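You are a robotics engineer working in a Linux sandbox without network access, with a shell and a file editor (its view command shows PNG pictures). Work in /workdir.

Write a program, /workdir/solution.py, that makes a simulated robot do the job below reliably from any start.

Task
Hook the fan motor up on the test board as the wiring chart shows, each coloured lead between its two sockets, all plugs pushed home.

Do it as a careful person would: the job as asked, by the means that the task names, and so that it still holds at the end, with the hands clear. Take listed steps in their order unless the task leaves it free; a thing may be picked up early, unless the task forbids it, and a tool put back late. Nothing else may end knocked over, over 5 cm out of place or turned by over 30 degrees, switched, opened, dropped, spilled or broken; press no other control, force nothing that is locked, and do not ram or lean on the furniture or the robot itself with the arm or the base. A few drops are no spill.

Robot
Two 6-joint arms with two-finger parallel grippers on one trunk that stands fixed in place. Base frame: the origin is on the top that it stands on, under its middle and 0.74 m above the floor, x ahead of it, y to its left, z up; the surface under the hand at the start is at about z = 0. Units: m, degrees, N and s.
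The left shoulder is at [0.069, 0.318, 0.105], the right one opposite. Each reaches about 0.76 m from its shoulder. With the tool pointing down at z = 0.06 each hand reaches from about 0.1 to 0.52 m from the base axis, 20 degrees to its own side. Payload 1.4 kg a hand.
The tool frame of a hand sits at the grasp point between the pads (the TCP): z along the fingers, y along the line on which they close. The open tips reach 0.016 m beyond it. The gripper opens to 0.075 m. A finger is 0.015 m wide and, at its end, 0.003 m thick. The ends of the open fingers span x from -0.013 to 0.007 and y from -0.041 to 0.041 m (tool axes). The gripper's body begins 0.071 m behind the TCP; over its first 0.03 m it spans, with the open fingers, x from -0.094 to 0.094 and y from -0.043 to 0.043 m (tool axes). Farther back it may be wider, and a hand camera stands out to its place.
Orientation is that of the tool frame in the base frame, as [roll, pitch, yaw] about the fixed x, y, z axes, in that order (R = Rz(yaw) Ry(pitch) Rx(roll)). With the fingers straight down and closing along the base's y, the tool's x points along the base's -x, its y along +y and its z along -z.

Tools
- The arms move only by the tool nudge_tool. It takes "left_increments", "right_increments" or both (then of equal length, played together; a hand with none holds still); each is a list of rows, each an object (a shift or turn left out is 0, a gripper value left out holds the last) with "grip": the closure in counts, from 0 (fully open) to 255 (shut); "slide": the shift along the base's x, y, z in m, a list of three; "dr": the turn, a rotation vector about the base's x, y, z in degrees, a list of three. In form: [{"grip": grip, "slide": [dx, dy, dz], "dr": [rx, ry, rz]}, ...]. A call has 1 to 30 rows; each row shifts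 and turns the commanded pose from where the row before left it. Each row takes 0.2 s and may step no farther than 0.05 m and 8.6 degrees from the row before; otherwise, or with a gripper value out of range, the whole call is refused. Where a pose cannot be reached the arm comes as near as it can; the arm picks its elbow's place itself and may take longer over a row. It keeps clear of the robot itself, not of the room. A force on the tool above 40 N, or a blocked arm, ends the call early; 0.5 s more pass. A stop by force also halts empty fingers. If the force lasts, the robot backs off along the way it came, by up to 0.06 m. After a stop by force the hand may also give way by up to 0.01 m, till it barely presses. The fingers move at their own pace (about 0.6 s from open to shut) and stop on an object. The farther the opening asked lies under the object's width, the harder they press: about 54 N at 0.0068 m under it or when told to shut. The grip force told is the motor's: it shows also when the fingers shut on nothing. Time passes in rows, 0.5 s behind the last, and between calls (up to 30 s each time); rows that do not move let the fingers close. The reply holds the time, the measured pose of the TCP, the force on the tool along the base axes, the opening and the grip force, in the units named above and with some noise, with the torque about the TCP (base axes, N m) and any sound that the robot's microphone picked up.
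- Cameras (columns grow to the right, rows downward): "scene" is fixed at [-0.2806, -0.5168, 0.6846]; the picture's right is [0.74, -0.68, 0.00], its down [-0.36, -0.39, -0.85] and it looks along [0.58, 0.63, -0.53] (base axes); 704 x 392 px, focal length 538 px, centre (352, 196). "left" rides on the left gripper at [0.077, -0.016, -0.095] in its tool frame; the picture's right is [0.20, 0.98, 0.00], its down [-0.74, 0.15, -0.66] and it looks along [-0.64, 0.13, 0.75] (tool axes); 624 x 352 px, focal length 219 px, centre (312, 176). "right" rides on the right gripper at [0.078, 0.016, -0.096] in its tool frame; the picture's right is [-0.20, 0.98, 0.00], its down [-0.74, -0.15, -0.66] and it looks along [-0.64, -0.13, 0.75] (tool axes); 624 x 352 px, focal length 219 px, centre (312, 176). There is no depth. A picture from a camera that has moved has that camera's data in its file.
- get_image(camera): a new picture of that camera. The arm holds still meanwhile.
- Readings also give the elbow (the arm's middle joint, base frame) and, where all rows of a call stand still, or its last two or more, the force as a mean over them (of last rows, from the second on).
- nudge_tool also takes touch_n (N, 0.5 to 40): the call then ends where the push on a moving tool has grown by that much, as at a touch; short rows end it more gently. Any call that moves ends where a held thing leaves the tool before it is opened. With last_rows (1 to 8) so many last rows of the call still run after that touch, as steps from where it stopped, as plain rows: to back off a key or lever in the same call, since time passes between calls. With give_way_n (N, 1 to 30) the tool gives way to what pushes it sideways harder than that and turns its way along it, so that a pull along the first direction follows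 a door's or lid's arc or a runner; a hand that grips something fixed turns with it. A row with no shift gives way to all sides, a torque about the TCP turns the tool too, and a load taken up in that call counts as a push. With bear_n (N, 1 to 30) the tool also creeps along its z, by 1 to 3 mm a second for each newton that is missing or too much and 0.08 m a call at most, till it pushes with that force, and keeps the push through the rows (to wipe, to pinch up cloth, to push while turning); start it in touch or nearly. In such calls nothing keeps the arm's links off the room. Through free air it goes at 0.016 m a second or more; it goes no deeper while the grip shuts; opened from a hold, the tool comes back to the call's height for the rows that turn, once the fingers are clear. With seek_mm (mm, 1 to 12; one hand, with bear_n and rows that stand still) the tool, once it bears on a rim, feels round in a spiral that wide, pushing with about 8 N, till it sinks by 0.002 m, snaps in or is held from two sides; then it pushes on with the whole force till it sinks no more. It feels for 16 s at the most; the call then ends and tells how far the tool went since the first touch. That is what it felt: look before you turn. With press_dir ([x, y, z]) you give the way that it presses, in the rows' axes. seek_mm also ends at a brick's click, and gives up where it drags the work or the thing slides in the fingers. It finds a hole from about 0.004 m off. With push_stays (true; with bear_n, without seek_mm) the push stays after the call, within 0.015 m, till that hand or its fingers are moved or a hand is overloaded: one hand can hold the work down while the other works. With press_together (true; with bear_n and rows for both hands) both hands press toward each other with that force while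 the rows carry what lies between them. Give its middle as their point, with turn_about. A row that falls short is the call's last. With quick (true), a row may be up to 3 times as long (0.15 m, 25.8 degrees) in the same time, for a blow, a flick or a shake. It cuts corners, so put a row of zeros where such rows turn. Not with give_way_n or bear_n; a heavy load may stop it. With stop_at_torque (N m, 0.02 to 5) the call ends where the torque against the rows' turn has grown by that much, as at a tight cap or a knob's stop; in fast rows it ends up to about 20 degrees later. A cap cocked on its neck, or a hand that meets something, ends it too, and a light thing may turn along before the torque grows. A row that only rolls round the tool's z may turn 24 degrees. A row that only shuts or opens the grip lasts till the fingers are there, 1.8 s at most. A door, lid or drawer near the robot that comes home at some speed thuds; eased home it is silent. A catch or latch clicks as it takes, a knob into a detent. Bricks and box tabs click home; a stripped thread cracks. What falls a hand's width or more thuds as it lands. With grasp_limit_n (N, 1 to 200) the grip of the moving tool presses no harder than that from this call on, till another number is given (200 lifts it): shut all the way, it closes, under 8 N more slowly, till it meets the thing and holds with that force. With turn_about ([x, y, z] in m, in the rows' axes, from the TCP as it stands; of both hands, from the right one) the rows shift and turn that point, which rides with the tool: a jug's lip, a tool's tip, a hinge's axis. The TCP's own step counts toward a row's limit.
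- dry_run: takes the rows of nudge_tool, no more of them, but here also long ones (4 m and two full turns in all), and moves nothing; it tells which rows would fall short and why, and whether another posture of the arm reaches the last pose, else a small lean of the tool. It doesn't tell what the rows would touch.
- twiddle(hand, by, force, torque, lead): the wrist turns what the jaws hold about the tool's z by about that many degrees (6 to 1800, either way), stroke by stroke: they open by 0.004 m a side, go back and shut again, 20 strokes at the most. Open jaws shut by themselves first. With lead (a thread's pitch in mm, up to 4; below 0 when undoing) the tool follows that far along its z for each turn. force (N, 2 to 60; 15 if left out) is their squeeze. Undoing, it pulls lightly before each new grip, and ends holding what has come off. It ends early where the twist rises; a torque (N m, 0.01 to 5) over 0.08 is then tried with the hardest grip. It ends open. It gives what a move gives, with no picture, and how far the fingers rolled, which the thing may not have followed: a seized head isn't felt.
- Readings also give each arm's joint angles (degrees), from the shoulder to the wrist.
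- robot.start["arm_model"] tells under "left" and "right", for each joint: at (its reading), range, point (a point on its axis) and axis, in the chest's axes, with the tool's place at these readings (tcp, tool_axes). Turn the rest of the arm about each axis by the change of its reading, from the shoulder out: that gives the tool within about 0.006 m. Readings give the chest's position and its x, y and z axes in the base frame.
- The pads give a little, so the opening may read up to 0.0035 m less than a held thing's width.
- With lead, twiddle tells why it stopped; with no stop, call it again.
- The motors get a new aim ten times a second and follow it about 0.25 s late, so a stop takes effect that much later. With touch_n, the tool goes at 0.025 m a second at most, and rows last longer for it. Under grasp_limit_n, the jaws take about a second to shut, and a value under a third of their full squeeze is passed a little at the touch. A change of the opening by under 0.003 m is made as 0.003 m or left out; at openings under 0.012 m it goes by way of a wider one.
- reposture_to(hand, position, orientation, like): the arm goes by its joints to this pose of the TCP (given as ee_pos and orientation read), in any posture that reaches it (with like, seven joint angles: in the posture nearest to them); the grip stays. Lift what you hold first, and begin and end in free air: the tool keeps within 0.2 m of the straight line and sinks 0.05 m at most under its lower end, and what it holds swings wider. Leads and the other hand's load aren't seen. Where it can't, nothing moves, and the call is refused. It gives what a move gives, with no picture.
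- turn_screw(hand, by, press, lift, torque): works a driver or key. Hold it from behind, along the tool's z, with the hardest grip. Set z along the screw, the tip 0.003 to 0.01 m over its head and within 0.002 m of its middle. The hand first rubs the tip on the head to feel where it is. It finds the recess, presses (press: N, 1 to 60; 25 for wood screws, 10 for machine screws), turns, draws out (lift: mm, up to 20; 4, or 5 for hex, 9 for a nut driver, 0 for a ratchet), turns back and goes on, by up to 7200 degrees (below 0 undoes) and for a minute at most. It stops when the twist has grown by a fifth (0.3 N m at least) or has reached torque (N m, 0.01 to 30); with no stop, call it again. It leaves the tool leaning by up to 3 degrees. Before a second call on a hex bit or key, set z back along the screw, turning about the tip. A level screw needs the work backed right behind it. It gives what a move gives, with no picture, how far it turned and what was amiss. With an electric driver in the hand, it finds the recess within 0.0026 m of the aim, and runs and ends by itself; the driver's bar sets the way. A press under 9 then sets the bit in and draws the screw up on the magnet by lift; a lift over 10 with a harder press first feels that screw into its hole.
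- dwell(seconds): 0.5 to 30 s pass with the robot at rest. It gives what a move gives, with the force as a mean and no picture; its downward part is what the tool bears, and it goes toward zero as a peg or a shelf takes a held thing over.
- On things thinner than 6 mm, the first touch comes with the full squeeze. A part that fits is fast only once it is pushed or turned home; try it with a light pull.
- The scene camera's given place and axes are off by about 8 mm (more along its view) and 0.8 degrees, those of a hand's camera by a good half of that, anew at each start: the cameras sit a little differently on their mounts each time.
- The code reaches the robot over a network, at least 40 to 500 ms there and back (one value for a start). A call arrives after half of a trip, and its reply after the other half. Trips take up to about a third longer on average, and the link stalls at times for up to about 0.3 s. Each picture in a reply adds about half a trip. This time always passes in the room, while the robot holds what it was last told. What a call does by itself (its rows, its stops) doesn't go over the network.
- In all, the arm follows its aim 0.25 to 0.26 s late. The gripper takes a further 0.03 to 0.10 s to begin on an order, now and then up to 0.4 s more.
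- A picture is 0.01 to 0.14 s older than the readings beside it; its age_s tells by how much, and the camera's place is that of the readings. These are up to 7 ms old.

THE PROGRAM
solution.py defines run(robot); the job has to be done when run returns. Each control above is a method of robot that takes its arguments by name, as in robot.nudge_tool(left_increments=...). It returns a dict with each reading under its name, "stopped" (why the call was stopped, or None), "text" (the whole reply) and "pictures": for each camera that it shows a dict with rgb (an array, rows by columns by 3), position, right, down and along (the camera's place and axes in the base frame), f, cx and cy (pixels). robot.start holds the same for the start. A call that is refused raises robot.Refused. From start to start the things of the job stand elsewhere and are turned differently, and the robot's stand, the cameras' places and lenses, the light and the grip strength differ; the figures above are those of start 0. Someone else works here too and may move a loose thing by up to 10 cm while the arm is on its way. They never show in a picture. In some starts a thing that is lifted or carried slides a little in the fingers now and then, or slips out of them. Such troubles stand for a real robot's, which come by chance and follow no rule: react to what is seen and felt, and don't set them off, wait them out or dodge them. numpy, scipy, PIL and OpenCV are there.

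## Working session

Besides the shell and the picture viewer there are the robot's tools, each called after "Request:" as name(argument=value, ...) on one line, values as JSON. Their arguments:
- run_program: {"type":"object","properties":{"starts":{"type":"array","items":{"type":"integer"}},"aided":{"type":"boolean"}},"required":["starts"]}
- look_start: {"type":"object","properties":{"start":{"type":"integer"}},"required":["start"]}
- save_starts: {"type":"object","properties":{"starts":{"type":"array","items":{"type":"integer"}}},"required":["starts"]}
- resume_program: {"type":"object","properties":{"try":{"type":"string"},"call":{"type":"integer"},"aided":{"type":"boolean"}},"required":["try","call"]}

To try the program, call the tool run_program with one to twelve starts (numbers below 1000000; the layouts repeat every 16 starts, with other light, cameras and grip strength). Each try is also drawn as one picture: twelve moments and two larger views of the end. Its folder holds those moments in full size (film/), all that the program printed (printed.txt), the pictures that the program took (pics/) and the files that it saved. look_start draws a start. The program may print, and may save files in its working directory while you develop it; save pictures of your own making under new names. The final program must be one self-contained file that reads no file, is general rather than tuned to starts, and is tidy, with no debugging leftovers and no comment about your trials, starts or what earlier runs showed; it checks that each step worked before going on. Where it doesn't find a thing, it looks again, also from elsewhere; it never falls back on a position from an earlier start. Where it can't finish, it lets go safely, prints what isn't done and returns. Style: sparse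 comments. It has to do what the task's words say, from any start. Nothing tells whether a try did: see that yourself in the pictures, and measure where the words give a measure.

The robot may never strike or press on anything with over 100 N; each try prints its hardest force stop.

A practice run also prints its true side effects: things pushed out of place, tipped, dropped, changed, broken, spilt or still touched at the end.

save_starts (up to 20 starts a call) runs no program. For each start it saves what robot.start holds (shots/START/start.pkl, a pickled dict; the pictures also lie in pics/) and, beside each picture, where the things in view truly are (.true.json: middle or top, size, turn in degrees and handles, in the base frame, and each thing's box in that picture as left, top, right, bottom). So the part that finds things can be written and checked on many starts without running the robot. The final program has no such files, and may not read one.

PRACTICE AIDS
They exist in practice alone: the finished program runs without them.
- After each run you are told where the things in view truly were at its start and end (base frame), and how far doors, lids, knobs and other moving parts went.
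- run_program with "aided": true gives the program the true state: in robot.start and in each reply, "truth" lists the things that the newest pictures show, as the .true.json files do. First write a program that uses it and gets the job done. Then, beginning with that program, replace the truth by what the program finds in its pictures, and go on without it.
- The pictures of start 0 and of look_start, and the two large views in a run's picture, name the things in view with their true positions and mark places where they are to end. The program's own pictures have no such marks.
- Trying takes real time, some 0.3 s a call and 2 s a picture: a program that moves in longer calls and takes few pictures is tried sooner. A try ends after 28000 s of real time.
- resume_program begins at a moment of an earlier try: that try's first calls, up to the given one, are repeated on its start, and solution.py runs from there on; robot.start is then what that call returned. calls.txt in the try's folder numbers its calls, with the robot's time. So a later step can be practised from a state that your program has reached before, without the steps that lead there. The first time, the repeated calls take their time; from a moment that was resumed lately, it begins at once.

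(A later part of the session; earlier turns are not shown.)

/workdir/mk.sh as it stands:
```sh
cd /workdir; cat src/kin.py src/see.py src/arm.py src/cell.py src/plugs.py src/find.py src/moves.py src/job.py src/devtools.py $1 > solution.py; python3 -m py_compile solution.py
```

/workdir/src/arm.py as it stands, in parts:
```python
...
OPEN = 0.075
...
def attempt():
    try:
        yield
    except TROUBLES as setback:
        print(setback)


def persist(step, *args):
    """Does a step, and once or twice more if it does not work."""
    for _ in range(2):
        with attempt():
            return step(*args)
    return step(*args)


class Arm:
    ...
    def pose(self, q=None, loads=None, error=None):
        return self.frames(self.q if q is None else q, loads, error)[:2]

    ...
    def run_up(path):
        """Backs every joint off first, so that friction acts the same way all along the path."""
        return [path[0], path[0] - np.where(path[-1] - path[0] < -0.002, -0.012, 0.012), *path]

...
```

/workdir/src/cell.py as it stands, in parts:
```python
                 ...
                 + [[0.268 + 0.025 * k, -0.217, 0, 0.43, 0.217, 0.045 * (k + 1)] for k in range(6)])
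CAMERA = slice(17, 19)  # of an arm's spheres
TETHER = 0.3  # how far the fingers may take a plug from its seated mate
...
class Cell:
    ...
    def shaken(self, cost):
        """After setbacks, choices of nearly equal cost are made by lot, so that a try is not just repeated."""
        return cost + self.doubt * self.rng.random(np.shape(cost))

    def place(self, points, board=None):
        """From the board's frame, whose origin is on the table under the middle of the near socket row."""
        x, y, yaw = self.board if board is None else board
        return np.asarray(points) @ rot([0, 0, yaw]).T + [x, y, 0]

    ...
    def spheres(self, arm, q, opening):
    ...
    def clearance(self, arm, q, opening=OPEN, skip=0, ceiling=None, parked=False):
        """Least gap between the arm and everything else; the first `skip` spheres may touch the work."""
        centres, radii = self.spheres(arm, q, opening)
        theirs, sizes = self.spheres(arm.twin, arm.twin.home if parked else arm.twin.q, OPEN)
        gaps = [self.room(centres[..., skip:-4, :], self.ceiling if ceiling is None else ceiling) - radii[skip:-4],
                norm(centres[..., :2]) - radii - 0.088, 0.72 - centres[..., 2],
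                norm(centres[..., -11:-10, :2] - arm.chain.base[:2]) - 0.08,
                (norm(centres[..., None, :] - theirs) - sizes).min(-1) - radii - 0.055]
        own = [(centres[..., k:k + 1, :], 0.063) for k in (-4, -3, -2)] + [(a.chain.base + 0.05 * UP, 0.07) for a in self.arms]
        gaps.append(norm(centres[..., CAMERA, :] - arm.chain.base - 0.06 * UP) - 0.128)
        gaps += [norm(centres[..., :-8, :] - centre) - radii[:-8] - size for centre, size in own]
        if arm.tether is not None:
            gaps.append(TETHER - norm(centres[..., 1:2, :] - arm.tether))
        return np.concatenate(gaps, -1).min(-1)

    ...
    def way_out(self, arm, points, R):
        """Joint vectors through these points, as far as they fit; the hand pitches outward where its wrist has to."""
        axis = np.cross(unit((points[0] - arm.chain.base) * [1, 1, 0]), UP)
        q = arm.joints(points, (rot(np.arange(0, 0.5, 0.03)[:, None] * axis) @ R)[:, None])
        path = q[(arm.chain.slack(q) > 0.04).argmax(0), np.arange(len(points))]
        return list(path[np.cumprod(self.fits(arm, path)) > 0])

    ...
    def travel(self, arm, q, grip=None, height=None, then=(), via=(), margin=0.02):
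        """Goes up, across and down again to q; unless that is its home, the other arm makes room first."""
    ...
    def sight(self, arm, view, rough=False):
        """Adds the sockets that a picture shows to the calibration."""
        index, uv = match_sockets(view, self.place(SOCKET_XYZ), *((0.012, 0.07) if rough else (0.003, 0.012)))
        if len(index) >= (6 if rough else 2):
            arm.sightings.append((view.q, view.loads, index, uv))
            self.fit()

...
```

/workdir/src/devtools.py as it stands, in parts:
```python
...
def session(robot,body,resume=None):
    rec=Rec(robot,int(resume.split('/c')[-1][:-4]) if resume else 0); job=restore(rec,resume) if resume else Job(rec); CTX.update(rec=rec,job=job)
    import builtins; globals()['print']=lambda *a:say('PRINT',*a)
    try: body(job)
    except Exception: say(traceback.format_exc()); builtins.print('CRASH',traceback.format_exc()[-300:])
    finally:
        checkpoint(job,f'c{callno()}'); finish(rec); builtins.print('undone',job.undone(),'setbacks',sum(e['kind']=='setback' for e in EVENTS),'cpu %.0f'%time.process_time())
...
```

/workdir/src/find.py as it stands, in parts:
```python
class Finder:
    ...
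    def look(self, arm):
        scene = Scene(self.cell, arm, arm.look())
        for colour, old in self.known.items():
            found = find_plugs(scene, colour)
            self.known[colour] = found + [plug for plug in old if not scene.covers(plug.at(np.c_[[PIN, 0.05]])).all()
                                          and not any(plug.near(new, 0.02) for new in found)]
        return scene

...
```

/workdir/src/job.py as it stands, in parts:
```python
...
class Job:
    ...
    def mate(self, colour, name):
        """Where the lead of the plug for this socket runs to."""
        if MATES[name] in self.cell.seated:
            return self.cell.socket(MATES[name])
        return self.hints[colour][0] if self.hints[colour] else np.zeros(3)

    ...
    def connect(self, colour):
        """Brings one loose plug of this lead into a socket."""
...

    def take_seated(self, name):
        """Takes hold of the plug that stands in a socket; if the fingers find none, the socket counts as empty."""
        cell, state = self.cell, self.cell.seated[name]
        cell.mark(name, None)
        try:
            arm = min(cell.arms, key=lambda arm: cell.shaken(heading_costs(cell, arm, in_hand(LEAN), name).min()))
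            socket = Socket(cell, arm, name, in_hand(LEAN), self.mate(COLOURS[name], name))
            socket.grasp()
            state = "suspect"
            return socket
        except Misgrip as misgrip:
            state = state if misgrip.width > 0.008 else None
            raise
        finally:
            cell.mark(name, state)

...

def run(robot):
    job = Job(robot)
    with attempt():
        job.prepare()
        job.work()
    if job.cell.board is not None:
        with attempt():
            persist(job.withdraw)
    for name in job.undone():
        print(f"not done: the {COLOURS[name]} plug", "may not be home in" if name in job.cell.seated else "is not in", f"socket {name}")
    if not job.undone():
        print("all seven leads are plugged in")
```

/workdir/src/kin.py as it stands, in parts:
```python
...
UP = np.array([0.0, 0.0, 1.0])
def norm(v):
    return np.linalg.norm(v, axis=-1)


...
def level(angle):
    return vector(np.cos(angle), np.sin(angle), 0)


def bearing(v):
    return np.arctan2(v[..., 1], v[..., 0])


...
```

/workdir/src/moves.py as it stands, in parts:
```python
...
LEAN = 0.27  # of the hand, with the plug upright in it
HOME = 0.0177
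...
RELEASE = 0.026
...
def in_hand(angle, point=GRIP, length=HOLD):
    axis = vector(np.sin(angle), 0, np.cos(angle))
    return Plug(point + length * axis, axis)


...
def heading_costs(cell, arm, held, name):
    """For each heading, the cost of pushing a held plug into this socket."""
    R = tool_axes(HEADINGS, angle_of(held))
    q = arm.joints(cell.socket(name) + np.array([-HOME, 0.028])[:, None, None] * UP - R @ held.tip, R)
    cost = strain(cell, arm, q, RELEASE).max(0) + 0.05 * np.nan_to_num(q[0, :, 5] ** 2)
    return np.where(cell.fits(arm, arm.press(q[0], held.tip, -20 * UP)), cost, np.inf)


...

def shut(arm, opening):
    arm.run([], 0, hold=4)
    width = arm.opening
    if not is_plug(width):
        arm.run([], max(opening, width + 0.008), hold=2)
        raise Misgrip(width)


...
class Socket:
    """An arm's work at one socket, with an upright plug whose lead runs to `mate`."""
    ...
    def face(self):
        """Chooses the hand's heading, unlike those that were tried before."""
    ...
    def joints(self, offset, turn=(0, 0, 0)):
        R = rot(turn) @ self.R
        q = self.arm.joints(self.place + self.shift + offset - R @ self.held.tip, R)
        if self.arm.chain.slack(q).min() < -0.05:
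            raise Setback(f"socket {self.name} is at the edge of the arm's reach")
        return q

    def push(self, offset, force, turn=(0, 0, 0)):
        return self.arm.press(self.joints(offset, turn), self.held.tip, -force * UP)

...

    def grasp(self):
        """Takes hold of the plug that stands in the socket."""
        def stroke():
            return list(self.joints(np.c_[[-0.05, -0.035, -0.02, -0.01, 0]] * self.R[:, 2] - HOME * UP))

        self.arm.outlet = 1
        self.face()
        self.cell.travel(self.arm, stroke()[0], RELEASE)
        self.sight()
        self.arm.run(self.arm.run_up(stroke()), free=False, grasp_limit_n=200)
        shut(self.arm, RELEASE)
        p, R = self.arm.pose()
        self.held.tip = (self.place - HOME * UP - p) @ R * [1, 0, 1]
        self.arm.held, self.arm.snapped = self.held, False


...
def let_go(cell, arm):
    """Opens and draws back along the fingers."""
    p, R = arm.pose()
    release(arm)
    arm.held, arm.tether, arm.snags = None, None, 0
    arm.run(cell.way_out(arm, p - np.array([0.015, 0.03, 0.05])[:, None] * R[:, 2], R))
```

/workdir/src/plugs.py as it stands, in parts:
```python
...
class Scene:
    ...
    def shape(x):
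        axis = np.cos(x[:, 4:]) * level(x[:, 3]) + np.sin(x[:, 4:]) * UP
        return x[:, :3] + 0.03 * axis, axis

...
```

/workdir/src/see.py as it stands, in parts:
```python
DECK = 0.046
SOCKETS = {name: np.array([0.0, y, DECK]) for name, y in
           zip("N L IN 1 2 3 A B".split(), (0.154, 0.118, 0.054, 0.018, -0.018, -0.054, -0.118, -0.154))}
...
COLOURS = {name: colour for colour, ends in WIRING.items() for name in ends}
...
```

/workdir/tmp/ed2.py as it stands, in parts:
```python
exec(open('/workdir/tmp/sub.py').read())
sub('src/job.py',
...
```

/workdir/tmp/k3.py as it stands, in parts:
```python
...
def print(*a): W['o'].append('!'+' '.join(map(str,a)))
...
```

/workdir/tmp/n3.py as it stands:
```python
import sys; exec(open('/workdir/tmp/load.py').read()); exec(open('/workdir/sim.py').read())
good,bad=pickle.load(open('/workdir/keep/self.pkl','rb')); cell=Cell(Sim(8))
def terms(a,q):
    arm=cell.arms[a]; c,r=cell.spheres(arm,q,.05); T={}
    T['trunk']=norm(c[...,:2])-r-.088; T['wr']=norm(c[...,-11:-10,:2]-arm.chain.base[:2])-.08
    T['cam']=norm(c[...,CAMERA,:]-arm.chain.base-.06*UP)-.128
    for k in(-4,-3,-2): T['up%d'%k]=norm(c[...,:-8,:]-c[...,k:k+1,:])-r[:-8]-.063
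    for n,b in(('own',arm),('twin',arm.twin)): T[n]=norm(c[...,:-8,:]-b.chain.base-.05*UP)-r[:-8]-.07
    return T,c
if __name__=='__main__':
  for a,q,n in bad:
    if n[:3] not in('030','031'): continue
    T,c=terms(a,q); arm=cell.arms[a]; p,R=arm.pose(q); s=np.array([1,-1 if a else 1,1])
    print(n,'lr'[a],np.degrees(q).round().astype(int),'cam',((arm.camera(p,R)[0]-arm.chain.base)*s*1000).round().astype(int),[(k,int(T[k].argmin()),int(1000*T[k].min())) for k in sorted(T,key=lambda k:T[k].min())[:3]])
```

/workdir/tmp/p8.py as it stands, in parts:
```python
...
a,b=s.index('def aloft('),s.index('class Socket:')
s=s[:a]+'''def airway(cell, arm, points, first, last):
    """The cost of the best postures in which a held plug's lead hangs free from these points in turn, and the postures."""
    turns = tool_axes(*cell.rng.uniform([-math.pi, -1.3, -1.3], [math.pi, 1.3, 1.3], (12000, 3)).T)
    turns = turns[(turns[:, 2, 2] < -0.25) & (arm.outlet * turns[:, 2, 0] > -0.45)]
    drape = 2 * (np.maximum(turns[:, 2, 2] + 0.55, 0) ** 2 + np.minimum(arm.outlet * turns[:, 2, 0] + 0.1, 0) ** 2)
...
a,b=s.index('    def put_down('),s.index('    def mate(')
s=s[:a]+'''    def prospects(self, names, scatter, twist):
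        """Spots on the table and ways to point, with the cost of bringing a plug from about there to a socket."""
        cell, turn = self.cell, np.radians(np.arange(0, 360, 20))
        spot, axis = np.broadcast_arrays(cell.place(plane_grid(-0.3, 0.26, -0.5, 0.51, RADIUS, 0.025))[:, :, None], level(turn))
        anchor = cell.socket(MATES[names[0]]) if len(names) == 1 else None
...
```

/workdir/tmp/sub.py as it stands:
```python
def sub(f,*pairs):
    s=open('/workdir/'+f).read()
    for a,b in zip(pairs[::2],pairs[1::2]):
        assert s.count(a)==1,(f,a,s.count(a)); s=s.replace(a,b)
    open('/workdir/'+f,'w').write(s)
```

```bash
cd /workdir && export OMP_NUM_THREADS=1 && cat > tmp/n7.py <<'EOF'
__name__='x'; exec(open('/workdir/tmp/n3.py').read())
from scipy.optimize import minimize
def S(a,q):
    c,r=cell.spheres(cell.arms[a],q[:6],q[6]); c=c[1:22].copy(); c[:,1]=abs(c[:,1]); return c,r[1:22]
B=np.array([S(a,q)[0] for a,q,n in bad if n[:3] in('030','031')]); r=S(*good[0])[1]
G=np.array([S(a,q)[0] for a,q in good if norm(abs(cell.arms[a].pose(q[:6])[0])-[.06,.21,0])<.2])
def gap(x,C): return (norm(C-x[:3])-r).min(1)-x[3]
f=lambda x:(np.maximum(gap(x,B),0)**2).sum()+(np.minimum(gap(x,G),0)**2).sum()+.1*(gap(x,B)**2).sum()
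x=minimize(f,[.06,.21,.02,.05],method='Nelder-Mead',options=dict(xatol=1e-4,fatol=1e-9)).x
print(x,np.sort(gap(x,B)*1000).round(),np.sort(gap(x,G)*1000).round()[:25])
B2=np.array([S(a,q)[0] for a,q,n in bad if n[:3] not in('030','031')]); print(np.sort(gap(x,B2)*1000).round())
x[1]=.6-x[1]; G=np.array([S(a,q)[0] for a,q in good[::2]]); print(np.sort(gap(x,G)*1000).round()[:10])
EOF
python3 tmp/n7.py
```

```text
[0.0825 0.2045 0.0519 0.0267] [-13. -11.  -9.  -9.  -8.  -7.  -7.  -7.  -7.  -7.  -6.  -6.  -5.  -5.  -4.  -3.  -2.  -2.  -1.  -1.   0.   4.   4.   5.   6.   8.   8.  10.  13.] [-13. -10.  -5.  -5.  -4.  -3.  -3.  -3.  -2.  -2.  -2.  -1.  -1.  -0.   0.   0.   0.   1.   1.   1.   1.   2.   2.   2.   2.]
[-27. -25. -21. -19. -19. -17. -16. -16. -12. -10.  -6.  -5.  -4.  -4.   1.   7.   8.  10.  17.]
[-12.  -6.  -0.   3.   8.  16.  16.  17.  18.  19.]
```

```bash
cd /workdir && export OMP_NUM_THREADS=1; python3 - <<'EOF'
import cv2,numpy as np
a=cv2.imread('/workdir/runs/031_start157/film.png'); print(a.shape)
import glob
f=sorted(glob.glob('/workdir/runs/031_start157/film/*'))
print(f[-3:]); b=cv2.imread(f[-1]); print(b.shape)
h=a.shape[0]; cv2.imwrite('/workdir/tmp/a.png',a[h//2:])
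EOF
```

```text
(1000, 1280, 3)
['/workdir/runs/031_start157/film/09_3361s.png', '/workdir/runs/031_start157/film/10_3930s.png', '/workdir/runs/031_start157/film/11_4512s.png']
(400, 640, 3)
```

View /workdir/tmp/a.png

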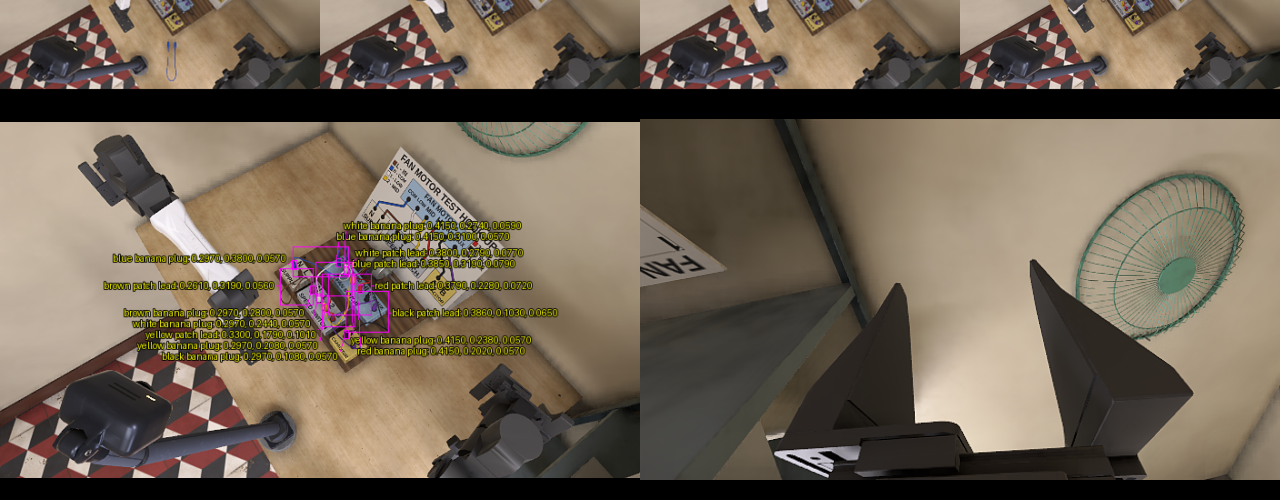

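```bash
cd /workdir && export OMP_NUM_THREADS=1 && python3 - <<'EOF'
exec(open('/workdir/tmp/sub.py').read())
sub('src/cell.py',
'''        own = [(centres[..., k:k + 1, :], 0.063) for k in (-4, -3, -2)] + [(a.chain.base + 0.05 * UP, 0.07) for a in self.arms]
''','''        own = [(centres[..., k:k + 1, :], 0.063) for k in (-4, -3, -2)]
        own += [(each.chain.base + centre, size) for each in self.arms for *centre, size in FOOT]
''',
'''CAMERA = slice''','''FOOT = (0, 0, 0.05, 0.07), (0.022, -0.095, 0.052, 0.044), (0.022, 0.095, 0.052, 0.03)  # spheres round an arm's base
CAMERA = slice''')
sub('src/moves.py',
'''def shut(arm, opening):
    arm.run([], 0, hold=4)
''','''def shut(arm, opening):
    persist(arm.run, [], 0, 4)
''',
'''    def grasp(self):
        """Takes hold of the plug that stands in the socket."""
        def stroke():
            return list(self.joints(np.c_[[-0.05, -0.035, -0.02, -0.01, 0]] * self.R[:, 2] - HOME * UP))

        self.arm.outlet = 1
        self.face()
        self.cell.travel(self.arm, stroke()[0], RELEASE)
        self.sight()
        self.arm.run(self.arm.run_up(stroke()), free=False, grasp_limit_n=200)
        shut(self.arm, RELEASE)
''','''    def straddle(self, opening):
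        """Brings the open, empty fingers down on either side of the socket."""
        def stroke():
            return list(self.joints(np.c_[[-0.05, -0.035, -0.02, -0.01, 0]] * self.R[:, 2] - HOME * UP))

        self.arm.outlet = 1
        self.face()
        self.cell.travel(self.arm, stroke()[0], opening)
        self.sight()
        self.arm.run(self.arm.run_up(stroke()), free=False, grasp_limit_n=200)

    def unblock(self):
        """Lightly picks up a lead that lies on the empty socket, and lays it over toward the finished wiring."""
        cell, arm = self.cell, self.arm
        middle = cell.place([0.06, np.mean([SOCKETS[name][1] for name in (self.name, *cell.seated)]), DECK])
        aside = level(bearing(middle - cell.socket(self.name)) + cell.rng.uniform(-0.6, 0.6))
        way = np.array([(0, 0.015), (0, 0.03), (0, 0.045), (0.005, 0.06), (0.015, 0.075), (0.03, 0.08), (0.045, 0.08),
                        (0.06, 0.08), (0.075, 0.075), (0.085, 0.065)]) @ [aside, UP]
        for _ in range(3):
            self.straddle(0.032)
            self.tried += [self.tried[-1] + turn for turn in (-0.4, 0.4, math.pi)]
            arm.run([self.push(-(HOME + 0.003) * UP, 2)], free=False)
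            with attempt():
                arm.run([], 0, hold=5, grasp_limit_n=5)
                if arm.opening > 0.0015:
                    arm.run(cell.way_out(arm, arm.pose()[0] + way, self.R))
            moved = arm.opening > 0.0015
            let_go(cell, arm)
            if moved:
                return

    def grasp(self):
        """Takes hold of the plug that stands in the socket."""
        self.straddle(RELEASE)
        shut(self.arm, RELEASE)
''')
sub('src/job.py',
'''    def take_seated(self, name):
''','''    def attend(self, name, held):
        """Chooses the hand that is best placed for a socket."""
        cell = self.cell
        arm = min(cell.arms, key=lambda arm: cell.shaken(heading_costs(cell, arm, held, name).min()))
        return Socket(cell, arm, name, held, self.mate(COLOURS[name], name))

    def take_seated(self, name):
''',
'''            arm = min(cell.arms, key=lambda arm: cell.shaken(heading_costs(cell, arm, in_hand(LEAN), name).min()))
            socket = Socket(cell, arm, name, in_hand(LEAN), self.mate(COLOURS[name], name))
''','''            socket = self.attend(name, in_hand(LEAN))
''')
open('/workdir/exp/u1.py','w').write('''
def run(robot):
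    def body(job):
        cell=job.cell; CTX.update(colour='white',name='LOW')
        def snap():
            s=job.attend('LOW',in_hand(LEAN)); s.arm.outlet=1; s.face(); cell.travel(s.arm,s.joints(.04*UP),OPEN); s.arm.look()
        snap()
        job.attend('LOW',in_hand(LEAN,length=HOME+.006)).unblock(); snap()
        with attempt(): job.connect('white')
    session(robot,body,resume='/workdir/runs/031_start157/c481.pkl')
''')
EOF
sh mk.sh exp/u1.py; sed -n 480,484p runs/031_start157/calls.txt | cut -c1-100; grep -l resume= exp/*.py | head -3; grep -h resume= exp/*.py | head -5
```

```text
480 1190.7 s nudge_tool
481 1192.2 s nudge_tool
482 1194.7 s nudge_tool
483 1197.3 s nudge_tool
484 1197.6 s get_image
exp/u1.py
    session(robot,body,resume='/workdir/runs/031_start157/c481.pkl')
```

```bash
cd /workdir && wc -l src/*.py && cat mk.sh exp/u1.py exp/j4.py
```

```text
   205 src/arm.py
    45 src/base0.py
   302 src/cell.py
   120 src/devtools.py
    53 src/expbase.py
    81 src/find.py
   347 src/job.py
   111 src/kin.py
   461 src/moves.py
   237 src/plugs.py
   147 src/see.py
  2109 total
cd /workdir; cat src/kin.py src/see.py src/arm.py src/cell.py src/plugs.py src/find.py src/moves.py src/job.py src/devtools.py $1 > solution.py; python3 -m py_compile solution.py

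def run(robot):
    def body(job):
        cell=job.cell; CTX.update(colour='white',name='LOW')
        def snap():
            s=job.attend('LOW',in_hand(LEAN)); s.arm.outlet=1; s.face(); cell.travel(s.arm,s.joints(.04*UP),OPEN); s.arm.look()
        snap()
        job.attend('LOW',in_hand(LEAN,length=HOME+.006)).unblock(); snap()
        with attempt(): job.connect('white')
    session(robot,body,resume='/workdir/runs/031_start157/c481.pkl')
run=full
```

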